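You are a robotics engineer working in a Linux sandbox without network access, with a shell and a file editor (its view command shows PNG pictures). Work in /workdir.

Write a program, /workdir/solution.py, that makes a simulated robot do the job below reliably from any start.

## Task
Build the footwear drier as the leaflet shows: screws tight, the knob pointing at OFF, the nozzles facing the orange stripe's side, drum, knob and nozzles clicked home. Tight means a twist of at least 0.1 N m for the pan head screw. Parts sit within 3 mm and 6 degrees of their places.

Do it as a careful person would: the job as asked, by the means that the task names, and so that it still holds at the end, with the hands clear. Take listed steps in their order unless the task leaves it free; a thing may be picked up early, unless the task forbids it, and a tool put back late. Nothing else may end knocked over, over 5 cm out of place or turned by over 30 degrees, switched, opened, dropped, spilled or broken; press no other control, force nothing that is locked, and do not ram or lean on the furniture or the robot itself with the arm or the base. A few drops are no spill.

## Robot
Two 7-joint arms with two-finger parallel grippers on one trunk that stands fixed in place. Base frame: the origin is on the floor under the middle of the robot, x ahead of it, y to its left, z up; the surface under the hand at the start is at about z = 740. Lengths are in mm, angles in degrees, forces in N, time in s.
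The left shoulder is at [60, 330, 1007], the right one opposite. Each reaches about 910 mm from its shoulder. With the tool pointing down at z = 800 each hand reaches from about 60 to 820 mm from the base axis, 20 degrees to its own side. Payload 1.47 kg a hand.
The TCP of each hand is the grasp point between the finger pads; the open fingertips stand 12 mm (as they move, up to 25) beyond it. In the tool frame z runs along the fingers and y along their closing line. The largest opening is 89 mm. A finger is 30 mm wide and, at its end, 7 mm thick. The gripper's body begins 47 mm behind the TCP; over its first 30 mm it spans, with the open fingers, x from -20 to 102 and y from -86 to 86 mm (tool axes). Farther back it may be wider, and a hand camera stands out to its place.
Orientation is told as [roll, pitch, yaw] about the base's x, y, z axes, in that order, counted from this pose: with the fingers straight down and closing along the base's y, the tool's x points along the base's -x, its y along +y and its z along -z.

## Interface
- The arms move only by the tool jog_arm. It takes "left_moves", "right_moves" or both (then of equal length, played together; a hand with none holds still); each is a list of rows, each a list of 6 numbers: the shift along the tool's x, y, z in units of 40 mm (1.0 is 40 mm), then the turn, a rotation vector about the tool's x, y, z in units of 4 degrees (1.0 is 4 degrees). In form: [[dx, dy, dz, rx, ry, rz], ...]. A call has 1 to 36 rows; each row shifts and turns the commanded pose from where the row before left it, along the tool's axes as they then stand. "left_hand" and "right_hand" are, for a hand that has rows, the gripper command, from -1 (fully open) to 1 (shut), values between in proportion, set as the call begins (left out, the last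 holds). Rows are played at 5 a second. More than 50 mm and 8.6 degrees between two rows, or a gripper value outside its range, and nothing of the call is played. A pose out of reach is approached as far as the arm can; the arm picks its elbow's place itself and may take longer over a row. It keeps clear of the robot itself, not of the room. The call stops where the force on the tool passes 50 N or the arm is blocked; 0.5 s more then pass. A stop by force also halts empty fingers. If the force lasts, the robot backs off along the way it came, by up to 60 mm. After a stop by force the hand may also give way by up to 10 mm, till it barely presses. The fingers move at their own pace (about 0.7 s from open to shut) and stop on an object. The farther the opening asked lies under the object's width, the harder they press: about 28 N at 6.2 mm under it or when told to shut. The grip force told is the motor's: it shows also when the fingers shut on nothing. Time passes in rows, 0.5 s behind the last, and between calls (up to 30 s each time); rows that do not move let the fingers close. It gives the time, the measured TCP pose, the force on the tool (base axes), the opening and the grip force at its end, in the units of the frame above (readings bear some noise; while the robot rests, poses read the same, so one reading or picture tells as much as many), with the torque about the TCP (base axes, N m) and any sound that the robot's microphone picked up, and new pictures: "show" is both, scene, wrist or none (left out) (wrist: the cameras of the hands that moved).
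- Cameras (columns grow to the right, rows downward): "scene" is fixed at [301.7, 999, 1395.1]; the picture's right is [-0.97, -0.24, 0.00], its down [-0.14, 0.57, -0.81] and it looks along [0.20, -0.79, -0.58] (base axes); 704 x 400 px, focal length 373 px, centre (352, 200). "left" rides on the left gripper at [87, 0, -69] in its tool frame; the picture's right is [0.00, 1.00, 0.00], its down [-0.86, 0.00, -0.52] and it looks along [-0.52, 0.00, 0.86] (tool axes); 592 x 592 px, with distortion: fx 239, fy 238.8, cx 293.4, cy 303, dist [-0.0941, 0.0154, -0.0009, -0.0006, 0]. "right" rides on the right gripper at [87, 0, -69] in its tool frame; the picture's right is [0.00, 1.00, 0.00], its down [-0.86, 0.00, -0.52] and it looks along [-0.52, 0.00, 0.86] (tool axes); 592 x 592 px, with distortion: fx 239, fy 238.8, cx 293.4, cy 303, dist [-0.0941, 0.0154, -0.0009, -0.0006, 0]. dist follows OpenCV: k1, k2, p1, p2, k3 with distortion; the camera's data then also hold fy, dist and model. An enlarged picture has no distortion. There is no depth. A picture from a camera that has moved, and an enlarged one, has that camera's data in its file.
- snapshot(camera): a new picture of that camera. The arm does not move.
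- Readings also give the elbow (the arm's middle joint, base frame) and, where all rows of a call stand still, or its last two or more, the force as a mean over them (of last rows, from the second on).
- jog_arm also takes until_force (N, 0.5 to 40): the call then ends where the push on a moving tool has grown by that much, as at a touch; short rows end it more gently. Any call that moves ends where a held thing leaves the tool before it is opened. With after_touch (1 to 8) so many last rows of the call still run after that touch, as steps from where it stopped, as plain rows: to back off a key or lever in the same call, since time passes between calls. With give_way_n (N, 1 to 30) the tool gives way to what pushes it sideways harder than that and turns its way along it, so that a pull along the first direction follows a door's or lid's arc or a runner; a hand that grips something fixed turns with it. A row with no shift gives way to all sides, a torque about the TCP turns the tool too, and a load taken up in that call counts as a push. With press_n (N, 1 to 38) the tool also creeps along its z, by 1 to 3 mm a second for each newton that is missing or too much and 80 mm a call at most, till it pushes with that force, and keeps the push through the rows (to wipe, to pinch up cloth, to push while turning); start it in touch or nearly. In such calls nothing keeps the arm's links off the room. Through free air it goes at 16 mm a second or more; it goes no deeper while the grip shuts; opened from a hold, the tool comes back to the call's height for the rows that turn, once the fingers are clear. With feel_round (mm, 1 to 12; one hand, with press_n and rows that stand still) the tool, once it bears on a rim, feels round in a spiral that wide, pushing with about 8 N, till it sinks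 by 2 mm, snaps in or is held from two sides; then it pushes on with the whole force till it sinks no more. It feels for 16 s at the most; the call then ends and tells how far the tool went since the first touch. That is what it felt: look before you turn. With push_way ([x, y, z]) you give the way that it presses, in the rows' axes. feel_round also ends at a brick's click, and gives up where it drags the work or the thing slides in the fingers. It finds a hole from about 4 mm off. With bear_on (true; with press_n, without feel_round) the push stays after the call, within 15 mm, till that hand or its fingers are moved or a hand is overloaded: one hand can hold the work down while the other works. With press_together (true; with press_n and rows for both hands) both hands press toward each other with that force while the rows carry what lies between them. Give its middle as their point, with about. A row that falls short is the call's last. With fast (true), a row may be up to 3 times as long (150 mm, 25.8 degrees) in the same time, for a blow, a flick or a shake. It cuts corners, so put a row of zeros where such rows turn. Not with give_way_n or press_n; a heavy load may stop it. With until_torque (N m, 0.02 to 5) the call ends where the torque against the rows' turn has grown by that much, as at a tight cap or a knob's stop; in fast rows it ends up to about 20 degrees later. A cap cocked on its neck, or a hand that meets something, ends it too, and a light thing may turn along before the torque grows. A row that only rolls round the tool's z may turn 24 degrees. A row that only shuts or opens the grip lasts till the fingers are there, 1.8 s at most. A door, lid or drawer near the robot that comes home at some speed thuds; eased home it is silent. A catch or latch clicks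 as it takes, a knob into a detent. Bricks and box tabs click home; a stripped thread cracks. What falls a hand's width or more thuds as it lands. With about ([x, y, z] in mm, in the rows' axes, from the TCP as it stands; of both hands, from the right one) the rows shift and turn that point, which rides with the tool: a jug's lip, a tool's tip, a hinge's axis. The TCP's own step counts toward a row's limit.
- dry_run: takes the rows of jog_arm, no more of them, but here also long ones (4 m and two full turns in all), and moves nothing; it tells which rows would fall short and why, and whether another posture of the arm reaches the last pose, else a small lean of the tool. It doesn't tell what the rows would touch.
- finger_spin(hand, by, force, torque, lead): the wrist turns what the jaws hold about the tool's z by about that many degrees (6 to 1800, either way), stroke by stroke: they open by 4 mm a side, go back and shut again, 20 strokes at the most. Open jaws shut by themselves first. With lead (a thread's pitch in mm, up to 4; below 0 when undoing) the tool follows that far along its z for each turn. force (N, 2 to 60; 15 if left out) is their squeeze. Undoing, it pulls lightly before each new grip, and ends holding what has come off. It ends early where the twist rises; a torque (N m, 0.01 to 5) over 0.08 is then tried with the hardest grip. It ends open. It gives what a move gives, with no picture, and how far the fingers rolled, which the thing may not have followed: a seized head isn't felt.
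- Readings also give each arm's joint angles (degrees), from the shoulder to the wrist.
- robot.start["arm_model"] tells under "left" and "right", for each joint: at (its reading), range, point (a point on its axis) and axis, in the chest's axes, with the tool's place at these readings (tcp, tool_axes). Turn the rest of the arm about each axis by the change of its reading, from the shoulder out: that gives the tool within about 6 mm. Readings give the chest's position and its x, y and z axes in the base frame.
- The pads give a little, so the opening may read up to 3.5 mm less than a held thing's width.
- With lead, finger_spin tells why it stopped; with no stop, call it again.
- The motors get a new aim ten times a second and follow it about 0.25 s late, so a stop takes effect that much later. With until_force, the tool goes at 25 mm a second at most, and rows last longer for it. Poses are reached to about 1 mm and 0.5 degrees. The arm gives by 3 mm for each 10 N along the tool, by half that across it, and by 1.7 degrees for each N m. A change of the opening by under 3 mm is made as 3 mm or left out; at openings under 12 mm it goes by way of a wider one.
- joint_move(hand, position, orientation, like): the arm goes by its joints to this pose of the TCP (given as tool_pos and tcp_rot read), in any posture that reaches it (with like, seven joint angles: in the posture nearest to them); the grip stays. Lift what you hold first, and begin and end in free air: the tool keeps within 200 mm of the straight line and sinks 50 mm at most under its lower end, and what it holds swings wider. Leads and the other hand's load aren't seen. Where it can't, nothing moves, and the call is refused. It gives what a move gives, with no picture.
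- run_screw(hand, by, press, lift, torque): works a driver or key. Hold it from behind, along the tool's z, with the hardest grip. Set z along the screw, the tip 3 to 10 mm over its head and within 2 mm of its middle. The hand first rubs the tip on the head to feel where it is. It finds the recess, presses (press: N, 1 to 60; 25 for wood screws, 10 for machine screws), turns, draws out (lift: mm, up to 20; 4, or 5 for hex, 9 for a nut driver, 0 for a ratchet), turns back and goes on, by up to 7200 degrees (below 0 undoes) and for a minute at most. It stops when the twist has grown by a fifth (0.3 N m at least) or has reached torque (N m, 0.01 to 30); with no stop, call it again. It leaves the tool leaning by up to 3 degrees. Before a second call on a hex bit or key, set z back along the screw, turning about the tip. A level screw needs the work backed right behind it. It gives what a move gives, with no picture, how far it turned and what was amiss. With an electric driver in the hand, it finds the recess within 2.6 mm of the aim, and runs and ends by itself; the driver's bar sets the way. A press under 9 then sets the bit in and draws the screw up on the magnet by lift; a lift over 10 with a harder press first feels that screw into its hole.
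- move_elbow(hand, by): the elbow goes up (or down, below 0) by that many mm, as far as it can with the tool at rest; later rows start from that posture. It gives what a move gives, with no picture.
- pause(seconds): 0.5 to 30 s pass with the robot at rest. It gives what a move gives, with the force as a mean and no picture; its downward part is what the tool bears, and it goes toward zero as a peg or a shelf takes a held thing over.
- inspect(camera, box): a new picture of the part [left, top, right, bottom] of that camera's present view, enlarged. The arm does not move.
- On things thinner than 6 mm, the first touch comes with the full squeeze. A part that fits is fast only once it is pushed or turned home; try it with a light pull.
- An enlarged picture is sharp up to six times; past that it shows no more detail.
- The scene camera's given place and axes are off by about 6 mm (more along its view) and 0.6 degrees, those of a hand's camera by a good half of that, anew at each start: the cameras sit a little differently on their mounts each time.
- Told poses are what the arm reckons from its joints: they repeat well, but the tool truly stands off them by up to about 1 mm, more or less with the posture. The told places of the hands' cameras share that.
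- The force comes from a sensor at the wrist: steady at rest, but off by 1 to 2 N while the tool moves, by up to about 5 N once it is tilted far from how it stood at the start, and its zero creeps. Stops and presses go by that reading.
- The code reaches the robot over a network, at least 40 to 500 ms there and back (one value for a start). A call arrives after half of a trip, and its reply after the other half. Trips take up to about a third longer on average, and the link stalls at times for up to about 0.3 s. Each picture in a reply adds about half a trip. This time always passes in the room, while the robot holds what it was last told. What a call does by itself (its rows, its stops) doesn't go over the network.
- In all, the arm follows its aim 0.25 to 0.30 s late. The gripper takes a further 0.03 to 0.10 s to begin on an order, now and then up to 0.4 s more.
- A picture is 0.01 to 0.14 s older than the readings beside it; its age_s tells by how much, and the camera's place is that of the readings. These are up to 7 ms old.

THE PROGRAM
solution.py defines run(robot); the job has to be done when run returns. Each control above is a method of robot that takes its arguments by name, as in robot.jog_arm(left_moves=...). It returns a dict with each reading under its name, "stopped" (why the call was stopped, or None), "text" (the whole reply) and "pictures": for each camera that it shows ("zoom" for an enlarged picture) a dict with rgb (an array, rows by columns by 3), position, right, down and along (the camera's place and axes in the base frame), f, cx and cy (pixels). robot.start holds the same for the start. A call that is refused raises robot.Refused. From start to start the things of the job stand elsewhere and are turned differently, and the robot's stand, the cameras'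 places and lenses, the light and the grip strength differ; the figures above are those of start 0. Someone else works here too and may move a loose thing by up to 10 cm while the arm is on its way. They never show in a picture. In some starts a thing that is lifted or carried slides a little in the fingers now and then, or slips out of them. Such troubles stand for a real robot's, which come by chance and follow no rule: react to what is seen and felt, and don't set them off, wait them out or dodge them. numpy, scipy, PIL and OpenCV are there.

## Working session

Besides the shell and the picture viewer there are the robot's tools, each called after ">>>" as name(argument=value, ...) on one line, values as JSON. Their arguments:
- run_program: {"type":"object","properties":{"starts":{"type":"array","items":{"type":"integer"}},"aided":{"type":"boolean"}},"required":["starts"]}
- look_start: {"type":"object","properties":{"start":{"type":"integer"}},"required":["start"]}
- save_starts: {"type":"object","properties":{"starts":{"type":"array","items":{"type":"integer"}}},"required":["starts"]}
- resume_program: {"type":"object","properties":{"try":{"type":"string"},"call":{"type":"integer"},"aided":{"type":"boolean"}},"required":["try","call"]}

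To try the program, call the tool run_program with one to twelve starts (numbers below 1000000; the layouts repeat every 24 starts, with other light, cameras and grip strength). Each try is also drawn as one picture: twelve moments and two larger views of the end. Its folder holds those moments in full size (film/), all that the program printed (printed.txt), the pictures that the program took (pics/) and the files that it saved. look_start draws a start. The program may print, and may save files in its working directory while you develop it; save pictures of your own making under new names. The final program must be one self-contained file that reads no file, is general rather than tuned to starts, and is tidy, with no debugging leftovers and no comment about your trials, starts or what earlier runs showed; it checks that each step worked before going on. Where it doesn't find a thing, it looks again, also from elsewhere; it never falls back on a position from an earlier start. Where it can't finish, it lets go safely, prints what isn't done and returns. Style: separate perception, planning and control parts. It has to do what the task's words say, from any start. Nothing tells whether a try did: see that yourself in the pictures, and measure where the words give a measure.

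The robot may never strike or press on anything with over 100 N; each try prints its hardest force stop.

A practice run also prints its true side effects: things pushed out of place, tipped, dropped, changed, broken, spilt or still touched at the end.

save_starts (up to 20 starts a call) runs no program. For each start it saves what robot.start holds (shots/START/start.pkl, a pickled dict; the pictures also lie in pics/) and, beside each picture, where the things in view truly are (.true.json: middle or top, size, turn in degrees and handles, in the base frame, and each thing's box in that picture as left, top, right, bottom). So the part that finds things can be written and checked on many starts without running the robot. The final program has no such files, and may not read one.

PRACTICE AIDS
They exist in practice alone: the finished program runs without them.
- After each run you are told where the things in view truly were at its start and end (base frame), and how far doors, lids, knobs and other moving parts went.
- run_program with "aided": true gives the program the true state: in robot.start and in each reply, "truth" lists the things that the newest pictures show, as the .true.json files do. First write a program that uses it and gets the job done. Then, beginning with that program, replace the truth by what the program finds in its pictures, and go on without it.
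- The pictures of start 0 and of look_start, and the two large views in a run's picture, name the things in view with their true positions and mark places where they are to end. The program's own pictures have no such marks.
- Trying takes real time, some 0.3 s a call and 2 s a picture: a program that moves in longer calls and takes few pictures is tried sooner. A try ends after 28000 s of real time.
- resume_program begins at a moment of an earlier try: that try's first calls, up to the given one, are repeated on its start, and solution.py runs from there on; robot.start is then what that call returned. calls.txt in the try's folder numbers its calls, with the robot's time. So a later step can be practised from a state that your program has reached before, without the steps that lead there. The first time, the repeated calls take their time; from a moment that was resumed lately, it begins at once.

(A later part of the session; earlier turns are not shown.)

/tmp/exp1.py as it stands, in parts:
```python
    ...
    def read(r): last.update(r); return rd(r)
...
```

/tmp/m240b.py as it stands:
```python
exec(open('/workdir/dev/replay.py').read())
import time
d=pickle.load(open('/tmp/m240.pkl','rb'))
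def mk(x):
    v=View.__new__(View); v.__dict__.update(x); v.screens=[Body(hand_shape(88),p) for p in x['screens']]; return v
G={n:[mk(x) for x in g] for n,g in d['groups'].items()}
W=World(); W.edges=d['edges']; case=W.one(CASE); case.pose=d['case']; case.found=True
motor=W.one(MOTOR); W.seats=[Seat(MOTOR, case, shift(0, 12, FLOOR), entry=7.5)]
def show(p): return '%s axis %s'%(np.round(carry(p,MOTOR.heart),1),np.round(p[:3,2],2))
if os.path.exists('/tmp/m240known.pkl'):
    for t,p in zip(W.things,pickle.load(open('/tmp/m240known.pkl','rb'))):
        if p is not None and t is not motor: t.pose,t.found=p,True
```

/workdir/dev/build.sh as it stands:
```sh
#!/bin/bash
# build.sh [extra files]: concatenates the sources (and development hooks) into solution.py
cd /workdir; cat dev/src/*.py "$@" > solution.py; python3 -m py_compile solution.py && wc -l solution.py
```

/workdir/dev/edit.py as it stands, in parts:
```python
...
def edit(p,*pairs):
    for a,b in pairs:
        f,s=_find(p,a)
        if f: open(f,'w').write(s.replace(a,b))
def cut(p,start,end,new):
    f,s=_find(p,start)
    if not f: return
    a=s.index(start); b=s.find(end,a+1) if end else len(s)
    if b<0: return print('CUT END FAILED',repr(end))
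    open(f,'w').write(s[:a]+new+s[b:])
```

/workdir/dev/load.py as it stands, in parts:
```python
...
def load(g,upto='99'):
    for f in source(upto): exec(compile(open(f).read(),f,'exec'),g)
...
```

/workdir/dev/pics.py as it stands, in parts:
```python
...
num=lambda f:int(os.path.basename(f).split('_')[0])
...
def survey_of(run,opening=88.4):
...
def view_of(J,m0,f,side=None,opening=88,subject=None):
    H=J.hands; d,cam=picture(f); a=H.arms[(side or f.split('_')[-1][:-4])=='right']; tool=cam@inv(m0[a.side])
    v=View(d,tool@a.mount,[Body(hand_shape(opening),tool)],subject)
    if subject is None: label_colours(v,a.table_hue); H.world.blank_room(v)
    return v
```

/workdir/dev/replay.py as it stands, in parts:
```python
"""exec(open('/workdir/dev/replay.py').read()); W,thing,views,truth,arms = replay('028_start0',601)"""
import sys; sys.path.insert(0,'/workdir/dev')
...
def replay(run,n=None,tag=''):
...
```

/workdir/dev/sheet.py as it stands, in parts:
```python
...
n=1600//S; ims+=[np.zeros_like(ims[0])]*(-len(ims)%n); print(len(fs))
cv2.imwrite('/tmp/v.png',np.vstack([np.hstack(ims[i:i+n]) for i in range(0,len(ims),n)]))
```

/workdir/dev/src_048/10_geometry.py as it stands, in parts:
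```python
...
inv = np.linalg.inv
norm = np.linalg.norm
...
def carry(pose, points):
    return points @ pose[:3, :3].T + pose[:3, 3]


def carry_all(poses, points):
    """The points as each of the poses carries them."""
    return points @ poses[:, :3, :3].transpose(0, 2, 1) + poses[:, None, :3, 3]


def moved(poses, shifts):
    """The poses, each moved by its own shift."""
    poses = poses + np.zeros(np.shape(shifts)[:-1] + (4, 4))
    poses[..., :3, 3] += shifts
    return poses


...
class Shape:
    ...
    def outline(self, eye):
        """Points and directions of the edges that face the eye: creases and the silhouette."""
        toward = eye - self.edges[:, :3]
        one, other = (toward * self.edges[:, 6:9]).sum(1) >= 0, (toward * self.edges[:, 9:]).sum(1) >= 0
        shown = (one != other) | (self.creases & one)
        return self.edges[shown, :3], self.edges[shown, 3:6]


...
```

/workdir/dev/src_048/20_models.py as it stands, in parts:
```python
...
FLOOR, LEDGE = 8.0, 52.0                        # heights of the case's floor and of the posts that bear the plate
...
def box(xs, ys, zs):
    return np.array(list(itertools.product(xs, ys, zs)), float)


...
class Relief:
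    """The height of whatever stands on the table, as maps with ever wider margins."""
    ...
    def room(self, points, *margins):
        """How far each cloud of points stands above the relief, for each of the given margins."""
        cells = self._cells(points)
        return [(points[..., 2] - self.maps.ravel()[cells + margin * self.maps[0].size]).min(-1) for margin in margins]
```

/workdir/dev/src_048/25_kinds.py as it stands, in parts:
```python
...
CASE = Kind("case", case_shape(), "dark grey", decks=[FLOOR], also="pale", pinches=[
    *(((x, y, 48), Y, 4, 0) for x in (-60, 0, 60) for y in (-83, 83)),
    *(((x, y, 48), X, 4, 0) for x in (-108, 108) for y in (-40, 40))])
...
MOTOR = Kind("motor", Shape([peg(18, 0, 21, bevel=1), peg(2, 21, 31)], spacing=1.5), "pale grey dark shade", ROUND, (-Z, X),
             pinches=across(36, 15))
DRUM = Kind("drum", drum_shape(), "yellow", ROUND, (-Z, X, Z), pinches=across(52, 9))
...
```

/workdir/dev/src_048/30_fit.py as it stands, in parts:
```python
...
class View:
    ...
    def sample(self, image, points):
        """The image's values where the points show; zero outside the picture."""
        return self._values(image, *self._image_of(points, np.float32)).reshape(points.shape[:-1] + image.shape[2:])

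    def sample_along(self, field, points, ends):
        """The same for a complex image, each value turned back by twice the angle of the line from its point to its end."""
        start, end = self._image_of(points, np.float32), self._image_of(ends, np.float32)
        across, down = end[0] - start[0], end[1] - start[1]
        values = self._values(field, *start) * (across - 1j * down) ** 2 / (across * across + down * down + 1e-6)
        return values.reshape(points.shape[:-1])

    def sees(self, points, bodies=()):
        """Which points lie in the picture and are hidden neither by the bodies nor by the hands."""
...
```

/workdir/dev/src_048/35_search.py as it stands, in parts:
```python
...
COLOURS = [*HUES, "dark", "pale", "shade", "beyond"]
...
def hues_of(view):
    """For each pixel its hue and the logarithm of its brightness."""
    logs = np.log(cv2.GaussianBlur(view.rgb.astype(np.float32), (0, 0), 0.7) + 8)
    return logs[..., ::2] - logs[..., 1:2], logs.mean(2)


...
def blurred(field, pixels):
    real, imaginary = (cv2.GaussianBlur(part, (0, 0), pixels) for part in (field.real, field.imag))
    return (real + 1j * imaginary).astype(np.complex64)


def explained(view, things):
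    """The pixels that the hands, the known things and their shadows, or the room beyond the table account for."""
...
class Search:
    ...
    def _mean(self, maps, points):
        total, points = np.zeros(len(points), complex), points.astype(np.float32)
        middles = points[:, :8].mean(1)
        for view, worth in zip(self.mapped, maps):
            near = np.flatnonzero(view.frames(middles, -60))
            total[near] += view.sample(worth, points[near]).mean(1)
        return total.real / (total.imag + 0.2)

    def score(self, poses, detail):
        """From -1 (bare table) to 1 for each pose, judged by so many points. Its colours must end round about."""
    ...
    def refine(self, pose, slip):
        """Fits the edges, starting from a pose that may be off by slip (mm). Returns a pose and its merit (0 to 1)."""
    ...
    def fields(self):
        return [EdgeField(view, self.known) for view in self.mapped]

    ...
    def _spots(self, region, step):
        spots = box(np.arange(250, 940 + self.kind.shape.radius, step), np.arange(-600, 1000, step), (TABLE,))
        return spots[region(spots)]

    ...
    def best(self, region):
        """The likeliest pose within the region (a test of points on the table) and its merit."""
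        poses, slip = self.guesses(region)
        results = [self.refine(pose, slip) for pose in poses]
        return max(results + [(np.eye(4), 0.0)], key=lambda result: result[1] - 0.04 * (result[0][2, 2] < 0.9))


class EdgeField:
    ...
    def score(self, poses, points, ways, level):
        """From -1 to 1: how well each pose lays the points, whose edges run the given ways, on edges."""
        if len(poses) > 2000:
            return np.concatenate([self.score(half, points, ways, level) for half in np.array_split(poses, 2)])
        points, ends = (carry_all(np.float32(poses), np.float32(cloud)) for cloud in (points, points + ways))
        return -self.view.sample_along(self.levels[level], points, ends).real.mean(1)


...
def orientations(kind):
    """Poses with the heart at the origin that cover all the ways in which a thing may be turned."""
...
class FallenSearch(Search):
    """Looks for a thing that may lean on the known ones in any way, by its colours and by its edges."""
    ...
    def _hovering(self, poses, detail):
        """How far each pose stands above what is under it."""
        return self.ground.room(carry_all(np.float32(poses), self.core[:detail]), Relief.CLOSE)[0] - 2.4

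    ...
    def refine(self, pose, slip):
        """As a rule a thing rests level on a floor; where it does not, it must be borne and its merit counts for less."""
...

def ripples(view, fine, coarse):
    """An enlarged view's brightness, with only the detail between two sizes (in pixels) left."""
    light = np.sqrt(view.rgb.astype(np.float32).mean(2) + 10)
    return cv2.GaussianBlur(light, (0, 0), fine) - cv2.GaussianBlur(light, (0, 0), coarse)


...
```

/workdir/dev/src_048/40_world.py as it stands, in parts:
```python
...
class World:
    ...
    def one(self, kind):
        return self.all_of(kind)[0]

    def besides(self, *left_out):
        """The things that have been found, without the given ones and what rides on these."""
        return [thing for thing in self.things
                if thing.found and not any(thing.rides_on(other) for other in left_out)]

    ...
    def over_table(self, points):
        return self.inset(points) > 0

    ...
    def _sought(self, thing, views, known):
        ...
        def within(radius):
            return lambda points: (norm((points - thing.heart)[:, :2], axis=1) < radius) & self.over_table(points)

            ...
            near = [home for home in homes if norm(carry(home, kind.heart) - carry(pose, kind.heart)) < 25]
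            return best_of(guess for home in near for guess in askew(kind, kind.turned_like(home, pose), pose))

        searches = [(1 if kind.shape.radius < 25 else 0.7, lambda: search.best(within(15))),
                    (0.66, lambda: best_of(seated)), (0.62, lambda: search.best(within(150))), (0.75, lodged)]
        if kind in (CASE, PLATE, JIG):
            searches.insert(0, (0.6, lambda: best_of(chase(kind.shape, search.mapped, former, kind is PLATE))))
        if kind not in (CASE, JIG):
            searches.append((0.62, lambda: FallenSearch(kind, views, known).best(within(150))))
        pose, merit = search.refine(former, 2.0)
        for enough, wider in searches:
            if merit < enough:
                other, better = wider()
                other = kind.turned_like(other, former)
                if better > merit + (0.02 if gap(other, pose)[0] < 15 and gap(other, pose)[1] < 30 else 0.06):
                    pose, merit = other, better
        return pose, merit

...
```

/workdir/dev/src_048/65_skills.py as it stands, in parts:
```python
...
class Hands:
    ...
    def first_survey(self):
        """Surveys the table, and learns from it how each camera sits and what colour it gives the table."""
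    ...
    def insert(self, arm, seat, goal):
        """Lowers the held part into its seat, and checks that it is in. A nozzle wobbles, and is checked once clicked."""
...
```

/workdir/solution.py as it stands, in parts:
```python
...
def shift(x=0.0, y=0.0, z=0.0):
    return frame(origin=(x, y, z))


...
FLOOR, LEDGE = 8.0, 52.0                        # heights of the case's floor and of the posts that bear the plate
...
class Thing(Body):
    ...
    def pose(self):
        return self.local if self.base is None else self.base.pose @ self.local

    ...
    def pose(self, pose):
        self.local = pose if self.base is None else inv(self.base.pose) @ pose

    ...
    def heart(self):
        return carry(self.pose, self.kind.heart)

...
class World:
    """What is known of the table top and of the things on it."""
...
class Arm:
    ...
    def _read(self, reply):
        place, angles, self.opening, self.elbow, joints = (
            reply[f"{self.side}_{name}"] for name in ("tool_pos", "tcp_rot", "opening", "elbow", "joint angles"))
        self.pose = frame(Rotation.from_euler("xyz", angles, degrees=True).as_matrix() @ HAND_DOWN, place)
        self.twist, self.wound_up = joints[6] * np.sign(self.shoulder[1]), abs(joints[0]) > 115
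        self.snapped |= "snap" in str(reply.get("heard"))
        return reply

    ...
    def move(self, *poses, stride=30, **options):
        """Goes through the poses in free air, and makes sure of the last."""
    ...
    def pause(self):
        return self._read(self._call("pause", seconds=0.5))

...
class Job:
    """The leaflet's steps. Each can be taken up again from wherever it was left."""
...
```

```bash
cd /workdir; cat > /tmp/m240e.py <<'EOF'
exec(open('/tmp/m240b.py').read())
true=pickle.load(open('/tmp/m240true.pkl','rb')); th=carry(true,MOTOR.heart); known=W.besides(motor)
region=lambda p: (norm((p-(533,224,0))[:,:2],axis=1)<150)&W.over_table(p)
class Wary(FallenSearch):
    def _own_edges(self, poses, level, detail=60):
        return super()._own_edges(poses, level, detail)
def clean(field, known, wide):
    view=field.view
    image = cv2.GaussianBlur(view.rgb.astype(np.float32), (0, 0), 0.8)
    squares = ((cv2.Sobel(image, -1, 1, 0) + 1j * cv2.Sobel(image, -1, 0, 1)) ** 2).sum(2)
    f = (squares / (np.abs(squares) + 40 ** 2) * ~explained(view, ())).astype(np.complex64)
    f = f*(np.abs(blurred(f,1.0))>0)
    return f
for key in ((283,),(283,288),(358,),(358,363),(279,)):
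    views=sum((G[k] for k in key),[]); t=time.time()
    self=FallenSearch(MOTOR,views,known)
    turns, radius = orientations(self.kind), self.kind.shape.radius
    step = np.clip(radius / 6, 3, 6); spots = self._spots(region, step)
    spots[:, 2] -= self.ground.room(spots[:, None], Relief.CLOSE)[0]
    worth = np.max([self._mean(self.skin, (spots + share * radius * Z)[:, None]) for share in (0.15, 0.4, 0.7, 1)], axis=0)
    spots = spots[np.argsort(-worth)[:min(self.BUDGET // len(turns), (worth > 0.1).sum())]]
    P=[];S=[];S2=[]
    for turned in turns:
        trials = moved(turned, spots); trials[:, 2, 3] -= self._hovering(trials, 50)
        c=self.score(trials, 20)
        # weakest direction
        per=[]
        for field in self.fields:
            points, ways = MOTOR.shape.outline(carry(inv(trials[len(trials)//2]), field.view.eye))
            some = np.linspace(0, len(points) - 1, 32).astype(int)
            pts, ends = (carry_all(np.float32(trials), np.float32(cl)) for cl in (points[some], points[some] + ways[some]))
            per.append(-field.view.sample_along(field.levels[0], pts, ends).real)
        per=np.array(per)
        P.append(trials); S.append(c+per.mean((0,2))); S2.append(c+np.minimum(per,0.35).mean((0,2)))
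    P=np.array(P)
    for name,s in (('mean',np.array(S)),('capped',np.array(S2))):
        b=s.argmax(0); sc=s.max(0); pp=P[b,np.arange(len(spots))]; kept=[]
        for i in np.argsort(-sc):
            if all(norm(spots[i,:2]-spots[j,:2])>12 for j in kept): kept.append(i)
            if len(kept)>=150: break
        r=[(k,round(sc[i],2),show(pp[i])) for k,i in enumerate(kept) if norm(spots[i,:2]-th[:2])<10]
        print(key,name,'top %.2f'%sc.max(),r)
    print('  %.0f s'%(time.time()-t))
    if key==(283,): 
        f=self.fields[0].levels[2]; cv2.imwrite('/tmp/v.png',np.hstack([views[0].rgb[...,::-1],np.repeat(np.clip(np.abs(f)*255,0,255).astype(np.uint8)[...,None],3,2),np.repeat((views[0].labels==COLOURS.index('pale')).astype(np.uint8)[...,None]*255,3,2)]))
EOF
time python3 /tmp/m240e.py
```

```text
(283,) mean top 0.98 [(33, np.float64(0.65), '[519.2 255.1 766.2] axis [0.46 0.17 0.87]')]
(283,) capped top 0.63 [(38, np.float64(0.45), '[527.1 259.1 772.6] axis [-0.2   0.53 -0.82]')]
  2 s
(283, 288) mean top 0.73 [(22, np.float64(0.59), '[523.2 255.1 769.9] axis [0.04 0.   1.  ]'), (63, np.float64(0.49), '[531.1 267.  776.3] axis [0.15 0.86 0.5 ]')]
(283, 288) capped top 0.61 [(51, np.float64(0.4), '[523.2 259.1 772.3] axis [0.04 0.   1.  ]')]
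  3 s
(358,) mean top 1.06 [(53, np.float64(0.65), '[527.1 255.1 769.9] axis [0.04 0.   1.  ]')]
(358,) capped top 0.59 [(49, np.float64(0.42), '[527.1 259.1 772.8] axis [-0.21 -0.41  0.89]')]
  2 s
(358, 363) mean top 0.85 [(35, np.float64(0.6), '[523.2 255.1 768.7] axis [-0.43  0.66 -0.62]')]
(358, 363) capped top 0.57 [(50, np.float64(0.41), '[523.2 255.1 768.7] axis [-0.43  0.66 -0.62]')]
  3 s
(279,) mean top 1.09 [(69, np.float64(0.56), '[531.1 259.1 771.2] axis [ 0.33  0.54 -0.78]'), (94, np.float64(0.48), '[519.2 267.  778.3] axis [ 0.26 -0.94 -0.23]')]
(279,) capped top 0.61 [(47, np.float64(0.43), '[527.1 251.2 766. ] axis [-0.13  0.12  0.98]'), (61, np.float64(0.38), '[523.2 263.1 774.3] axis [0.46 0.17 0.87]')]
  2 s
real	0m15.220s
user	0m14.942s
sys	0m0.272s
```

View /tmp/v.png

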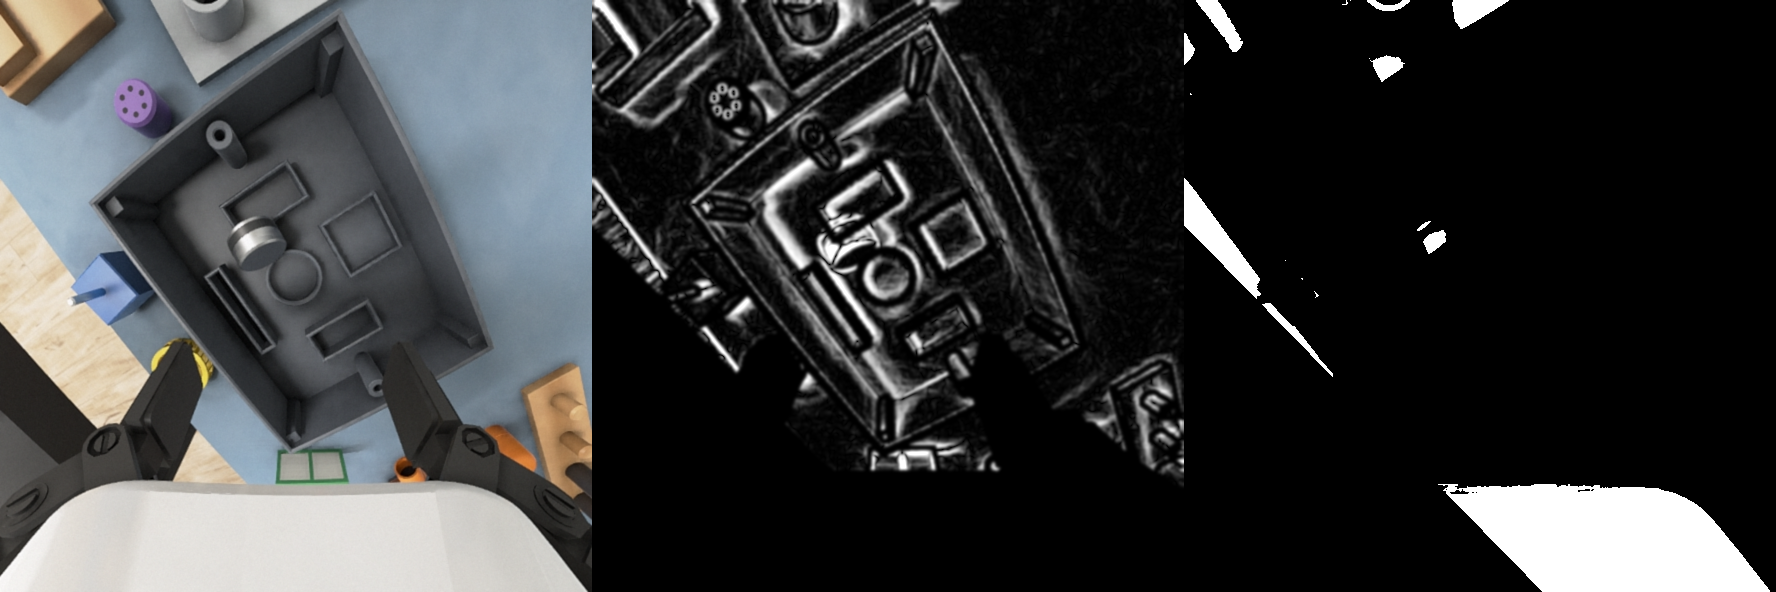

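```bash
cd /workdir; cat dev/edit.py | head -20; python3 - <<'EOF'
import sys; sys.path.insert(0,'/workdir/dev')
from edit import edit
edit('35',('''def ripples(view, fine, coarse):''','''class GlintSearch(FallenSearch):
    """Looks for a shiny thing in the dark case, where the edges of shadows mislead, round about the brightest patch."""

    INSIDE = box(np.arange(-96, 97, 2), np.arange(-72, 73, 2), (FLOOR + 30,))

    def guesses(self, region):
        """One pose for each way in which the thing may be turned."""
        inside = np.vstack([carry(thing.pose, self.INSIDE) for thing in self.known if thing.kind is CASE])
        view = self.mapped[-1]
        inside = inside[region(inside) & view.sees(inside, self.known)]
        if not len(inside):
            return [], 0
        glint = inside[view.sample(cv2.GaussianBlur(hues_of(view)[1], (0, 0), 4), inside).argmax()]
        spots = self._spots(lambda points: norm((points - glint)[:, :2], axis=1) < 0.6 * self.kind.shape.radius, 3)
        poses = []
        for turned in orientations(self.kind):
            trials = moved(turned, spots)
            trials[:, 2, 3] -= self._hovering(trials, 200) + 3
            poses.append(trials[self._own_edges(trials, 1).argmax()])
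        return poses, 4.0


def ripples(view, fine, coarse):'''))
edit('40',('''            searches.append((0.62, lambda: FallenSearch(kind, views, known).best(within(150))))
''','''            searches.append((0.62, lambda: FallenSearch(kind, views, known).best(within(150))))
        if kind is MOTOR and self.one(CASE).found:
            searches.append((self.LEAST, lambda: GlintSearch(kind, views, known).best(within(150))))
'''))
EOF
cat > /tmp/m240f.py <<'EOF'
exec(open('/tmp/m240b.py').read())
true=pickle.load(open('/tmp/m240true.pkl','rb')); th=carry(true,MOTOR.heart); known=W.besides(motor)
region=lambda p: (norm((p-(533,224,0))[:,:2],axis=1)<150)&W.over_table(p)
for key in eval(sys.argv[1]):
    views=sum((G[k] for k in key),[]); t=time.time()
    F=GlintSearch(MOTOR,views,known); g,s=F.guesses(region)
    r=sorted((F.refine(p,s) for p in g),key=lambda r:-r[1])
    print(key,len(g),'%.0f s'%(time.time()-t),*['\n   %.2f %s'%(m,show(p)) for p,m in r[:4]])
EOF
(python3 /tmp/m240f.py "((283,),(283,288),(279,))" > /tmp/a.txt 2>&1 &  python3 /tmp/m240f.py "((358,),(358,363),(288,))" > /tmp/b.txt 2>&1; wait); cat /tmp/a.txt /tmp/b.txt
```

```text
import glob
def _files(p): return [p] if '/' in p else glob.glob('/workdir/dev/src/'+p+'*')+sorted(glob.glob('/workdir/dev/src/*.py'))
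def _find(p,a):
    for f in _files(p):
        s=open(f).read()
        if s.count(a)==1: return f,s
        if s.count(a)>1: break
    print('EDIT FAILED',p,s.count(a),repr(a[:150])); return None,None
def edit(p,*pairs):
    for a,b in pairs:
        f,s=_find(p,a)
        if f: open(f,'w').write(s.replace(a,b))
def cut(p,start,end,new):
    f,s=_find(p,start)
    if not f: return
    a=s.index(start); b=s.find(end,a+1) if end else len(s)
    if b<0: return print('CUT END FAILED',repr(end))
    open(f,'w').write(s[:a]+new+s[b:])
(283,) 128 5 s 
   0.70 [524.  259.1 761. ] axis [-0.01  0.9  -0.44] 
   0.58 [523.9 260.3 764.6] axis [-0.09  0.9  -0.43] 
   0.58 [524.8 259.8 770.9] axis [ 0.03  0.9  -0.43] 
   0.46 [524.3 258.3 768.9] axis [ 0.05 -0.9   0.43]
(283, 288) 128 9 s 
   0.55 [524.9 259.9 771.7] axis [ 0.01  0.9  -0.43] 
   0.52 [523.8 260.4 766.2] axis [-0.1   0.9  -0.42] 
   0.51 [523.8 260.4 766.4] axis [-0.1   0.91 -0.41] 
   0.49 [524.5 259.8 768.1] axis [-0.02  0.92 -0.4 ]
(279,) 128 5 s 
   0.67 [524.6 260.9 766.8] axis [-0.11  0.91 -0.41] 
   0.64 [524.6 260.8 768.9] axis [-0.1   0.92 -0.38] 
   0.64 [524.6 260.9 768.1] axis [ 0.02  0.92 -0.39] 
   0.63 [524.6 257.5 770.1] axis [-0.05  0.87 -0.48]
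(358,) 128 5 s 
   0.63 [524.1 260.1 769.9] axis [ 0.03  0.9  -0.44] 
   0.61 [523.  259.3 757.3] axis [ 0.    0.89 -0.46] 
   0.58 [523.  259.2 757. ] axis [ 0.    0.89 -0.46] 
   0.45 [523.8 259.2 767. ] axis [-0.1  -0.92 -0.38]
(358, 363) 128 9 s 
   0.54 [524.1 260.1 766.8] axis [-0.02  0.91 -0.4 ] 
   0.53 [523.5 260.7 765.7] axis [-0.09  0.91 -0.39] 
   0.53 [524.  260.6 768.2] axis [-0.09  0.91 -0.41] 
   0.45 [524.6 258.4 772.7] axis [-0.08  0.71 -0.7 ]
(288,) 128 5 s 
   0.60 [524.5 262.1 765.4] axis [-0.05  0.93 -0.36] 
   0.60 [525.2 265.1 759.4] axis [-0.03  0.92 -0.38] 
   0.59 [525.6 262.  765.5] axis [ 0.02  0.66 -0.75] 
   0.59 [524.8 259.4 772.5] axis [-0.02  0.74 -0.67]
```

```bash
cd /workdir; cat > /tmp/harness.py <<'EOF'


# ---------------- development hook: start afresh from a resumed moment, stop after the motor ----------------
import pickle, time


def run(robot):
    class Proxy:
        start, Refused = pickle.load(open('/workdir/shots/240/start.pkl', 'rb')), robot.Refused

        def __getattr__(self, name):
            def call(**arguments):
                reply = getattr(robot, name)(**arguments)
                clock[0] = reply.get('time_s', clock[0])
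                if clock[0] > 584 + 780 or time.time() - began > 840:
                    raise KeyboardInterrupt
                return reply
            return call

    clock, began = [0], time.time()
    locate, carry_out = World.locate, Job.carry_out

    def logged(self, thing, views):
        merit = locate(self, thing, views)
        print(round(clock[0]), 'locate', thing.kind.name, round(merit, 2), thing.found, thing.heart.round(1), thing.pose[:3, 2].round(2))
        return merit

    def carried(self, move, seat=None):
        print(round(clock[0]), 'move', type(move).__name__, move.thing.kind.name, getattr(move, 'final', ''))
        return carry_out(self, move, seat)

    World.locate, Job.carry_out = logged, carried
    job, now = Job(Proxy()), robot.pause(seconds=0.5)
    for arm in job.hands.arms:
        arm._read(now)
        arm.aim = arm.pose
    job.steps = job.steps[:4]
    try:
        job.run()
    except KeyboardInterrupt:
        print('TIME CAP')
    print('motor seated:', job.inner_seats[0].is_filled)
EOF
cat > /tmp/fp.py <<'EOF'
exec(open('/workdir/dev/replay.py').read())
import time,random
t0=time.time(); n=0
runs=sorted(glob.glob('/workdir/runs/03[6-9]_*')+glob.glob('/workdir/runs/04[0-1]_*')); random.seed(1); random.shuffle(runs)
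for r in runs:
    k=0
    for f in sorted(glob.glob(r+'/d/*.pkl')):
        try: W,thing,views,truth,arms=replay(f)
        except Exception as e: continue
        case,motor=W.one(CASE),W.one(MOTOR)
        if motor.base is case: break
        if thing is None or not case.found or not views or views[0].labels is None: continue
        if not views[0].sees(carry(case.pose,np.array([[0,12,FLOOR+30.]])),[case])[0]: continue
        if norm((views[0].eye-case.heart)[:2])>200 or (motor.found and norm((motor.heart-case.heart)[:2])<130): continue
        p,m=GlintSearch(MOTOR,views,W.besides(motor)).best(lambda q: norm((q-case.heart)[:,:2],axis=1)<150)
        print(os.path.basename(r),os.path.basename(f),len(views),round(m,2),np.round(carry(inv(case.pose)@p,MOTOR.heart)),flush=True); k+=1
        if k>=2: break
    if time.time()-t0>420: break
EOF
dev/build.sh; cp solution.py /tmp/sol_049.py; dev/build.sh /tmp/harness.py; (nice python3 /tmp/fp.py > /tmp/fp.txt 2>&1 &) ; sleep 15; cat /tmp/fp.txt
```

```text
3164 solution.py
3206 solution.py
```

>>> resume_program(try="048_start240", call=235)

```text
start 240: the program ran to its end; ended at 1051 s after 169 calls; force stops 0; side effects: none; picture: runs/050_start240/film.png
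truly, at the start (base frame, mm): drier case middle [693.0, 137.0, 769.0], turned 93.0 degrees; blower motor middle [554.0, 74.0, 755.0], turned -84.0 degrees; clockwork timer middle [407.0, 290.0, 771.0], turned 99.0 degrees; air filter middle [451.0, 46.0, 760.0], turned -29.0 degrees; heater block middle [532.0, 156.0, 760.0], turned 17.0 degrees; heater block middle [416.0, -130.0, 760.0], turned -77.0 degrees; socket plate middle [650.0, 458.0, 755.0], turned 179.0 degrees; scent pod middle [502.0, 382.0, 752.0], turned -112.0 degrees; long pipe middle [722.0, -224.0, 830.0], turned -88.0 degrees; long pipe middle [720.0, -160.0, 830.0], turned -88.0 degrees; short pipe middle [700.0, -347.0, 790.0], turned 9.0 degrees; short pipe middle [480.0, 195.0, 790.0], turned 31.0 degrees; blower drum middle [403.0, 202.0, 748.0], turned -160.0 degrees; pan head screw middle [512.0, 646.0, 744.0], turned 103.0 degrees; pan head screw middle [464.0, 589.0, 744.0], turned -103.0 degrees; timer knob middle [565.0, 260.0, 748.0], turned 122.0 degrees
truly, at the end (base frame, mm): drier case middle [545.0, 225.0, 769.0], turned 92.0 degrees; blower motor middle [534.0, 224.0, 763.0], turned -156.0 degrees; clockwork timer middle [407.0, 290.0, 771.0], turned 99.0 degrees; air filter middle [451.0, 46.0, 760.0], turned -29.0 degrees; heater block middle [650.0, 669.0, 751.0], turned -142.0 degrees; heater block middle [416.0, -130.0, 760.0], turned -77.0 degrees; socket plate middle [650.0, 458.0, 755.0], turned 179.0 degrees; scent pod middle [502.0, 382.0, 752.0], turned -112.0 degrees; long pipe middle [722.0, -224.0, 830.0], turned -88.0 degrees; long pipe middle [720.0, -160.0, 830.0], turned -88.0 degrees; short pipe middle [700.0, -347.0, 790.0], turned 9.0 degrees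; short pipe middle [475.0, -117.0, 790.0], turned 50.0 degrees; blower drum middle [403.0, 202.0, 748.0], turned -160.0 degrees; timer knob middle [458.0, 734.0, 748.0], turned 180.0 degrees; air nozzle middle [529.0, -44.0, 755.0], turned 73.0 degrees; air nozzle middle [634.0, -59.0, 764.0], turned -37.0 degrees
717 locate motor 0.28 False [719.3 498.6 763.7] [ 0.97 -0.23 -0.  ]
731 locate motor 0.29 False [719.3 498.6 763.7] [ 0.97 -0.23 -0.  ]
755 locate motor 0.38 False [958.9 -29.4 758. ] [-0.59 -0.81 -0.  ]
765 locate motor 0.35 False [958.9 -29.4 758. ] [-0.59 -0.81 -0.  ]
778 locate motor 0.56 True [527.2 313.7 809.9] [-0.04  0.91  0.42]
798 locate motor 0.55 True [524.1 258.6 769.4] [-0.05  0.91 -0.42]
822 locate motor 0.55 True [524.2 259.  770.3] [-0.05  0.9  -0.44]
845 locate screw 0.83 True [513.2 646.  745. ] [ 0.92 -0.36  0.19]
856 locate screw 0.75 True [460.3 591.7 745. ] [-0.67  0.72  0.19]
856 move Move motor False
877 locate motor 0.7 True [524.6 257.8 767.7] [-0.05  0.91 -0.41]
918 move Move motor False
941 locate motor 0.65 True [726.4 268.8 757.8] [-0.25 -0.97 -0.  ]
982 move Move motor True
1007 locate motor 0.72 True [727.3 272.  751.2] [ 0. -0.  1.]
The footwear drier is built.
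motor seated: True
```

```bash
cd /workdir; dev/build.sh; cmp solution.py /tmp/sol_049.py && echo plain; cat /tmp/fp.txt; pgrep -f fp.py; diff /tmp/sol_048.py solution.py
```

```text
3164 solution.py
plain
1180a1181,1202
> class GlintSearch(FallenSearch):
>     """Looks for a shiny thing in the dark case, where the edges of shadows mislead, round about the brightest patch."""
> 
>     INSIDE = box(np.arange(-96, 97, 2), np.arange(-72, 73, 2), (FLOOR + 30,))
> 
>     def guesses(self, region):
>         """One pose for each way in which the thing may be turned."""
>         inside = np.vstack([carry(thing.pose, self.INSIDE) for thing in self.known if thing.kind is CASE])
>         view = self.mapped[-1]
>         inside = inside[region(inside) & view.sees(inside, self.known)]
>         if not len(inside):
>             return [], 0
>         glint = inside[view.sample(cv2.GaussianBlur(hues_of(view)[1], (0, 0), 4), inside).argmax()]
>         spots = self._spots(lambda points: norm((points - glint)[:, :2], axis=1) < 0.6 * self.kind.shape.radius, 3)
>         poses = []
>         for turned in orientations(self.kind):
>             trials = moved(turned, spots)
>             trials[:, 2, 3] -= self._hovering(trials, 200) + 3
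>             poses.append(trials[self._own_edges(trials, 1).argmax()])
>         return poses, 4.0
> 
> 
1518a1541,1542
>         if kind is MOTOR and self.one(CASE).found:
>             searches.append((self.LEAST, lambda: GlintSearch(kind, views, known).best(within(150))))
```

View /workdir/runs/050_start240/film.png

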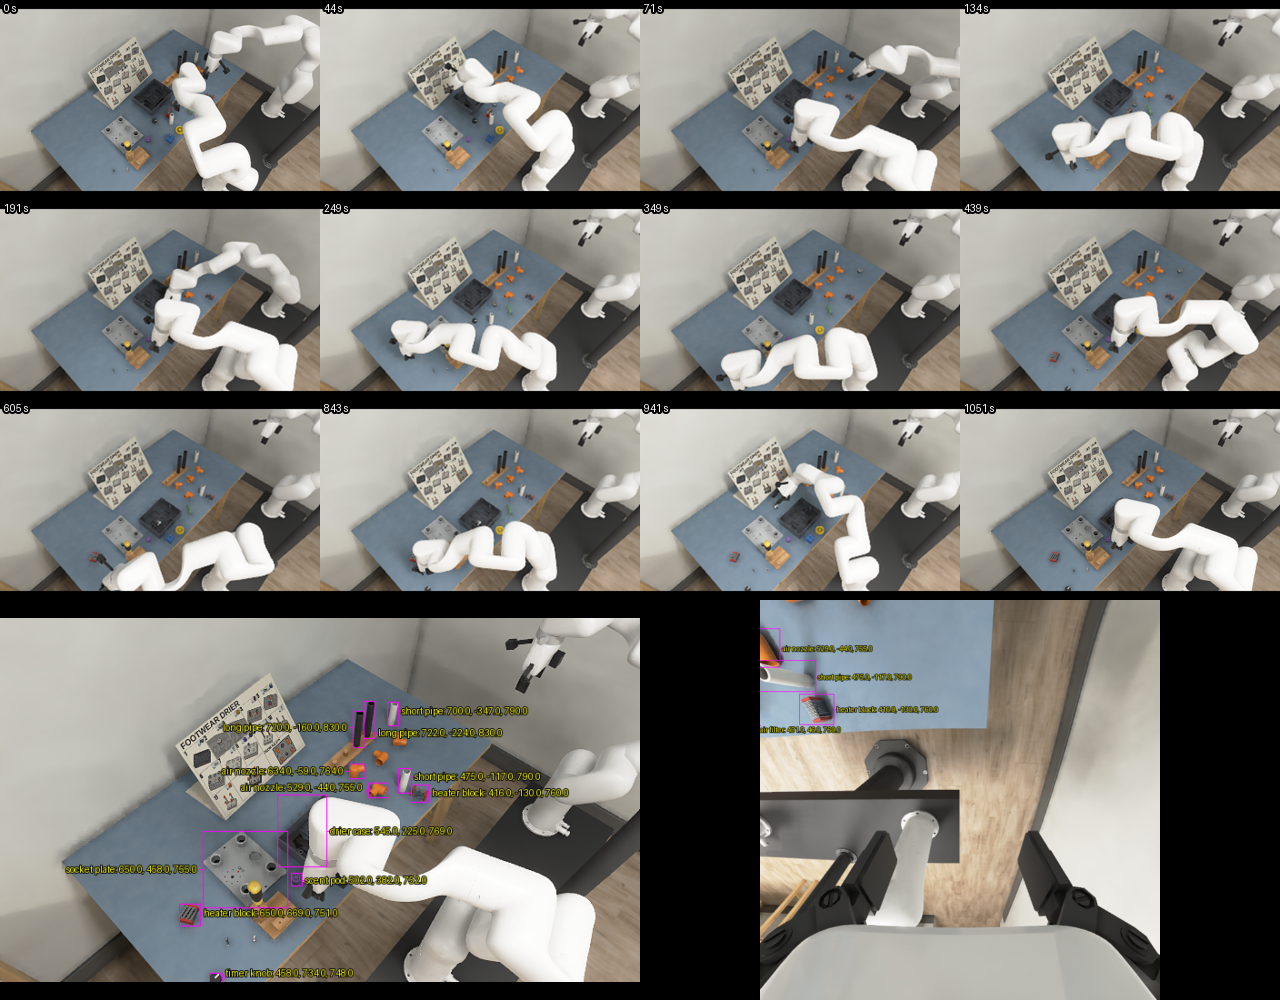

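```bash
cd /workdir; ls -d runs/*/d 2>/dev/null | tr '\n' ' '; echo; cat > /tmp/fp.py <<'EOF'
exec(open('/workdir/dev/pics.py').read())
import time
t0=time.time()
for run in sys.argv[1:]:
    if time.time()-t0>130: break
    J,m0=survey_of(run); H=J.hands; W=J.world; ev=H.first_survey(); case=W.one(CASE)
    fs=sorted(glob.glob('/workdir/runs/%s/pics/*.png'%run),key=num)
    picks=sorted(ev,key=lambda v:norm((v.eye-case.heart)[:2]))[:2]
    out=[]
    for views in ([picks[0]],picks):
        p,m=GlintSearch(MOTOR,views,W.besides()).best(lambda q: norm((q-case.heart)[:,:2],axis=1)<150); out.append(round(float(m),2))
    print(run,'empty case, survey views:',out,flush=True)
EOF
cat > /tmp/fp2.py <<'EOF'
exec(open('/workdir/dev/pics.py').read())
J,m0=survey_of('048_start240'); H=J.hands; W=J.world; H.first_survey(); case=W.one(CASE)
case.pose=pickle.load(open('/tmp/m240.pkl','rb'))['case']
for run,lo,hi in (('048_start240',175,262),('050_start240',0,9999)):
    fs=sorted(glob.glob('/workdir/runs/%s/pics/*.png'%run),key=num); n=0
    for f in reversed(fs):
        if f.endswith(('zoom.png','scene.png')) or not lo<num(f)<hi: continue
        v=view_of(J,m0,f)
        if norm((v.eye-case.heart)[:2])>190: continue
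        z=[view_of(J,m0,g,f.split('_')[-1][:-4],subject=case.heart) for g in fs if num(g)==num(f)+1 and g.endswith('zoom.png')]
        p,m=GlintSearch(MOTOR,[v]+z,W.besides()).best(lambda q: norm((q-case.heart)[:,:2],axis=1)<150)
        print(run,os.path.basename(f),round(float(m),2),np.round(carry(p,MOTOR.heart)),flush=True); n+=1
        if n>=5: break
EOF
R=$(for d in runs/04[678]_start*; do s=${d##*start}; [ -f shots/$s/start.pkl ] && basename $d; done | head -6); echo $R
(timeout 170 python3 /tmp/fp.py $R > /tmp/a.txt 2>&1 & timeout 170 python3 /tmp/fp2.py > /tmp/b.txt 2>&1; wait); cat /tmp/a.txt /tmp/b.txt
```

```text
runs/028_start0/d runs/028_start2/d runs/031_start1/d runs/031_start11/d runs/031_start2/d runs/031_start3/d runs/031_start4/d runs/031_start5/d runs/031_start6/d runs/031_start7/d runs/031_start8/d runs/031_start9/d runs/032_start0/d runs/032_start10/d runs/032_start12/d runs/032_start13/d runs/032_start14/d runs/032_start15/d runs/032_start16/d runs/032_start17/d runs/032_start18/d runs/032_start19/d runs/034_start0/d runs/034_start12/d runs/034_start14/d runs/034_start15/d runs/034_start16/d runs/034_start17/d runs/034_start18/d runs/034_start19/d runs/034_start20/d runs/034_start21/d runs/035_start0/d runs/035_start1/d runs/035_start11/d runs/035_start16/d runs/035_start17/d runs/035_start2/d runs/035_start22/d runs/035_start23/d runs/035_start6/d runs/035_start7/d runs/035_start8/d runs/043_start18/d runs/044_start18/d runs/045_start17/d 
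046_start200 046_start210 048_start240
046_start200 empty case, survey views: [0.44, 0.49]
046_start210 empty case, survey views: [0.65, 0.44]
048_start240 empty case, survey views: [0.39, 0.4]
048_start240 261_left.png 0.21 [508. 125. 818.]
048_start240 256_left.png 0.2 [552. 153. 803.]
048_start240 237_left.png 0.42 [499. 142. 763.]
048_start240 223_right.png 0.0 [-0. -0. 11.]
048_start240 211_right.png 0.42 [469. 194. 809.]
050_start240 454_left.png 0.82 [535. 224. 765.]
050_start240 444_left.png 0.5 [509. 231. 769.]
050_start240 418_left.png 0.36 [618. 237. 814.]
050_start240 408_left.png 0.28 [607. 270. 802.]
050_start240 391_left.png 0.34 [569. 147. 795.]
```

```bash
cd /workdir; cat > /tmp/gl.py <<'EOF'
def contrast(view,known):
    inside = np.vstack([carry(t.pose, GlintSearch.INSIDE) for t in known if t.kind is CASE])
    inside = inside[view.sees(inside, known)]
    if len(inside)<500: return None
    light=view.sample(cv2.GaussianBlur(hues_of(view)[1], (0, 0), 4), inside)
    return round(float(light.max()-np.median(light)),2)
EOF
cat > /tmp/g1.py <<'EOF'
exec(open('/workdir/dev/pics.py').read()); exec(open('/tmp/gl.py').read())
for run in ('046_start210','046_start200','048_start240'):
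    J,m0=survey_of(run); H=J.hands; W=J.world; ev=H.first_survey(); case=W.one(CASE)
    print(run,'empty',[contrast(v,W.besides()) for v in sorted(ev,key=lambda v:norm((v.eye-case.heart)[:2]))[:4]],flush=True)
case.pose=pickle.load(open('/tmp/m240.pkl','rb'))['case']
for run,lo,hi in (('048_start240',230,700),('050_start240',0,9999)):
    out=[]
    for f in sorted(glob.glob('/workdir/runs/%s/pics/*.png'%run),key=num):
        if f.endswith(('zoom.png','scene.png')) or not lo<num(f)<hi: continue
        v=view_of(J,m0,f)
        if norm((v.eye-case.heart)[:2])<190: out.append((num(f),contrast(v,W.besides())))
    print(run,out,flush=True)
EOF
cat > /tmp/g2.py <<'EOF'
exec(open('/workdir/dev/replay.py').read()); exec(open('/tmp/gl.py').read())
import time; t0=time.time()
for r in sorted(glob.glob('/workdir/runs/03[45]_*'),reverse=True):
    empty,full=[],[]
    for f in sorted(glob.glob(r+'/d/*.pkl'))[:70]:
        try: W,thing,views,truth,arms=replay(f)
        except Exception as e: continue
        case,motor=W.one(CASE),W.one(MOTOR)
        if W.one(DRUM).base is not None and motor.base is case: break
        if not case.found or not views or views[0].labels is None or norm((views[0].eye-case.heart)[:2])>190: continue
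        if any(a.load is not None for a in arms): continue
        (full if motor.base is case else empty).append(contrast(views[0],W.besides(motor)))
    print(os.path.basename(r),'empty',empty,'motor in ring',full,flush=True)
    if time.time()-t0>60: break
EOF
(timeout 100 python3 /tmp/g1.py > /tmp/a.txt 2>&1 & timeout 100 python3 /tmp/g2.py > /tmp/b.txt 2>&1; wait); cat /tmp/a.txt /tmp/b.txt
```

```text
046_start210 empty [0.25, 0.33, 0.19, 0.23]
046_start200 empty [0.2, 0.3, 0.23, 0.39]
048_start240 empty [0.24, 0.32, 0.16, 0.35]
048_start240 [(237, 1.26), (256, 0.38), (261, 0.45), (279, 0.78), (283, 1.18), (288, 0.68), (305, 0.66), (309, 0.54), (358, 0.96), (363, 0.72), (385, 0.5), (390, 0.7), (397, 0.58), (445, 1.18), (450, 0.87), (464, 0.76), (467, 0.58), (470, 0.48), (513, 1.0), (518, 0.74), (523, 0.75), (527, 1.0), (531, 0.72), (547, 0.67), (551, 0.53), (597, 1.17), (601, 0.91), (616, 0.53), (621, 0.7), (624, 0.6), (667, 1.21), (671, 0.94), (683, 0.77), (686, 0.56), (690, 0.48)]
050_start240 [(294, 0.65), (300, 0.53), (350, 0.97), (357, 1.06), (361, 1.2), (380, 1.37), (391, 0.68), (408, 0.54), (418, 0.94), (444, 1.49), (454, 1.46)]
035_start8 empty [0.51, 0.66, 0.63, 0.43] motor in ring [1.6]
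035_start7 empty [0.64, 0.7, 0.79, 0.37] motor in ring [1.55]
035_start6 empty [0.69, 0.4, 0.44, None, 0.56, 0.36] motor in ring [1.43]
035_start23 empty [0.58, 0.73, 0.65, 0.41] motor in ring [1.07]
035_start22 empty [0.69, 0.48, 0.5, 0.61] motor in ring [1.48]
035_start2 empty [0.62, 0.78, 0.78] motor in ring [1.63, 0.94]
035_start17 empty [0.44, 0.68, 0.6, 0.69] motor in ring [1.06, 1.18]
035_start16 empty [0.32, 0.61, 0.59, 0.45] motor in ring [1.42]
035_start11 empty [0.46, 0.32, 0.5, 0.33, 0.38] motor in ring [1.47]
035_start1 empty [0.93, 0.63, 0.71, 0.35, 0.44, 0.55, 0.51] motor in ring [1.4]
035_start0 empty [0.29, 0.54, 0.77, 0.55, 0.45] motor in ring [0.91, 1.04]
034_start21 empty [0.5, 0.38, 0.42, 0.55, 0.65, 1.6] motor in ring []
034_start20 empty [0.47, 0.61, 0.5] motor in ring [1.46]
034_start19 empty [0.63, 0.36] motor in ring [1.1, 1.19]
034_start18 empty [0.61, 0.8] motor in ring [1.3, 1.13]
034_start17 empty [] motor in ring []
034_start16 empty [0.32, 0.6, 0.6, 0.45] motor in ring [1.38]
034_start15 empty [0.48, 0.43, 0.71, 0.49, 0.79] motor in ring [1.54]
034_start14 empty [0.32, 0.48, 0.48, 0.41, 0.51, 0.42, 0.62] motor in ring [1.41]
034_start12 empty [0.53, 0.8, 0.79] motor in ring [1.45]
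034_start0 empty [0.29, 0.59, 0.77, 0.54, 0.44] motor in ring [0.93, 1.02]
```

```bash
cd /workdir; python3 - <<'EOF'
import sys; sys.path.insert(0,'/workdir/dev')
from edit import edit, cut
cut('35','class GlintSearch(FallenSearch):','def ripples(','''class GlintSearch(FallenSearch):
    """Looks for a shiny thing in the dark case, where the edges of shadows mislead, round about its glint."""

    INSIDE = box(np.arange(-96, 97, 2), np.arange(-72, 73, 2), (FLOOR + 30,))
    GLARE = 0.85                                # the logarithm of how many times a glint outshines the case

    def _brightest(self, view, region):
        """The brightest place that a view shows in the case, and how far it outshines the rest."""
        inside = np.vstack([carry(thing.pose, self.INSIDE) for thing in self.known if thing.kind is CASE])
        inside = inside[region(inside) & view.sees(inside, self.known)]
        if not len(inside):
            return None, 0.0
        light = view.sample(cv2.GaussianBlur(hues_of(view)[1], (0, 0), 4), inside)
        return inside[light.argmax()], light.max() - np.median(light)

    def guesses(self, region):
        """One pose for each way in which the thing may be turned; none if nothing glints."""
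        glint, glare = max((self._brightest(view, region) for view in self.mapped), key=lambda found: found[1])
        if glare < self.GLARE:
            return [], 0
        spots = self._spots(lambda points: norm((points - glint)[:, :2], axis=1) < 0.6 * self.kind.shape.radius, 3)
        poses = []
        for turned in orientations(self.kind):
            trials = moved(turned, spots)
            trials[:, 2, 3] -= self._hovering(trials, 200) + 3
            poses.append(trials[self._own_edges(trials, 1).argmax()])
        return poses, 4.0


''')
EOF
cat > /tmp/m240g.py <<'EOF'
exec(open('/tmp/m240b.py').read())
known=W.besides(motor)
for seq in eval(sys.argv[1]):
    motor.pose=case.pose@shift(z=LEDGE); motor.found=False
    for key in seq:
        m=W.locate(motor,sum((G[k] for k in key),[])); print(key,round(m,2),motor.found,show(motor.pose))
for k in (346,335): print('no case in view',GlintSearch(MOTOR,G[k],known).best(lambda p: norm((p-(533,224,0))[:,:2],axis=1)<150)[1], 'region elsewhere',GlintSearch(MOTOR,G[283],known).best(lambda p: norm((p-(533,-400,0))[:,:2],axis=1)<150)[1])
EOF
(python3 /tmp/m240g.py "[((283,),(283,288))]" > /tmp/a.txt 2>&1 &  python3 /tmp/m240g.py "[((358,),(358,363))]" > /tmp/b.txt 2>&1; wait); cat /tmp/a.txt /tmp/b.txt
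dev/build.sh; cp solution.py /tmp/sol_049.py; awk 'length>125' solution.py | wc -l; sed -i 's/time.time() - began > 840/time.time() - began > 660/; s/584 + 780/584 + 620/' /tmp/harness.py; dev/build.sh /tmp/harness.py
```

```text
(283,) 0.7 True [524.2 259.2 761. ] axis [-0.01  0.9  -0.44]
(283, 288) 0.5 True [524.6 259.1 761.8] axis [ 0.01  0.9  -0.44]
no case in view 0.0 region elsewhere 0.0
no case in view 0.0 region elsewhere 0.0
(358,) 0.63 True [524.3 260.1 770. ] axis [ 0.03  0.9  -0.44]
(358, 363) 0.64 True [524.4 260.6 768.9] axis [-0.04  0.9  -0.44]
no case in view 0.0 region elsewhere 0.0
no case in view 0.0 region elsewhere 0.0
3171 solution.py
0
3213 solution.py
```

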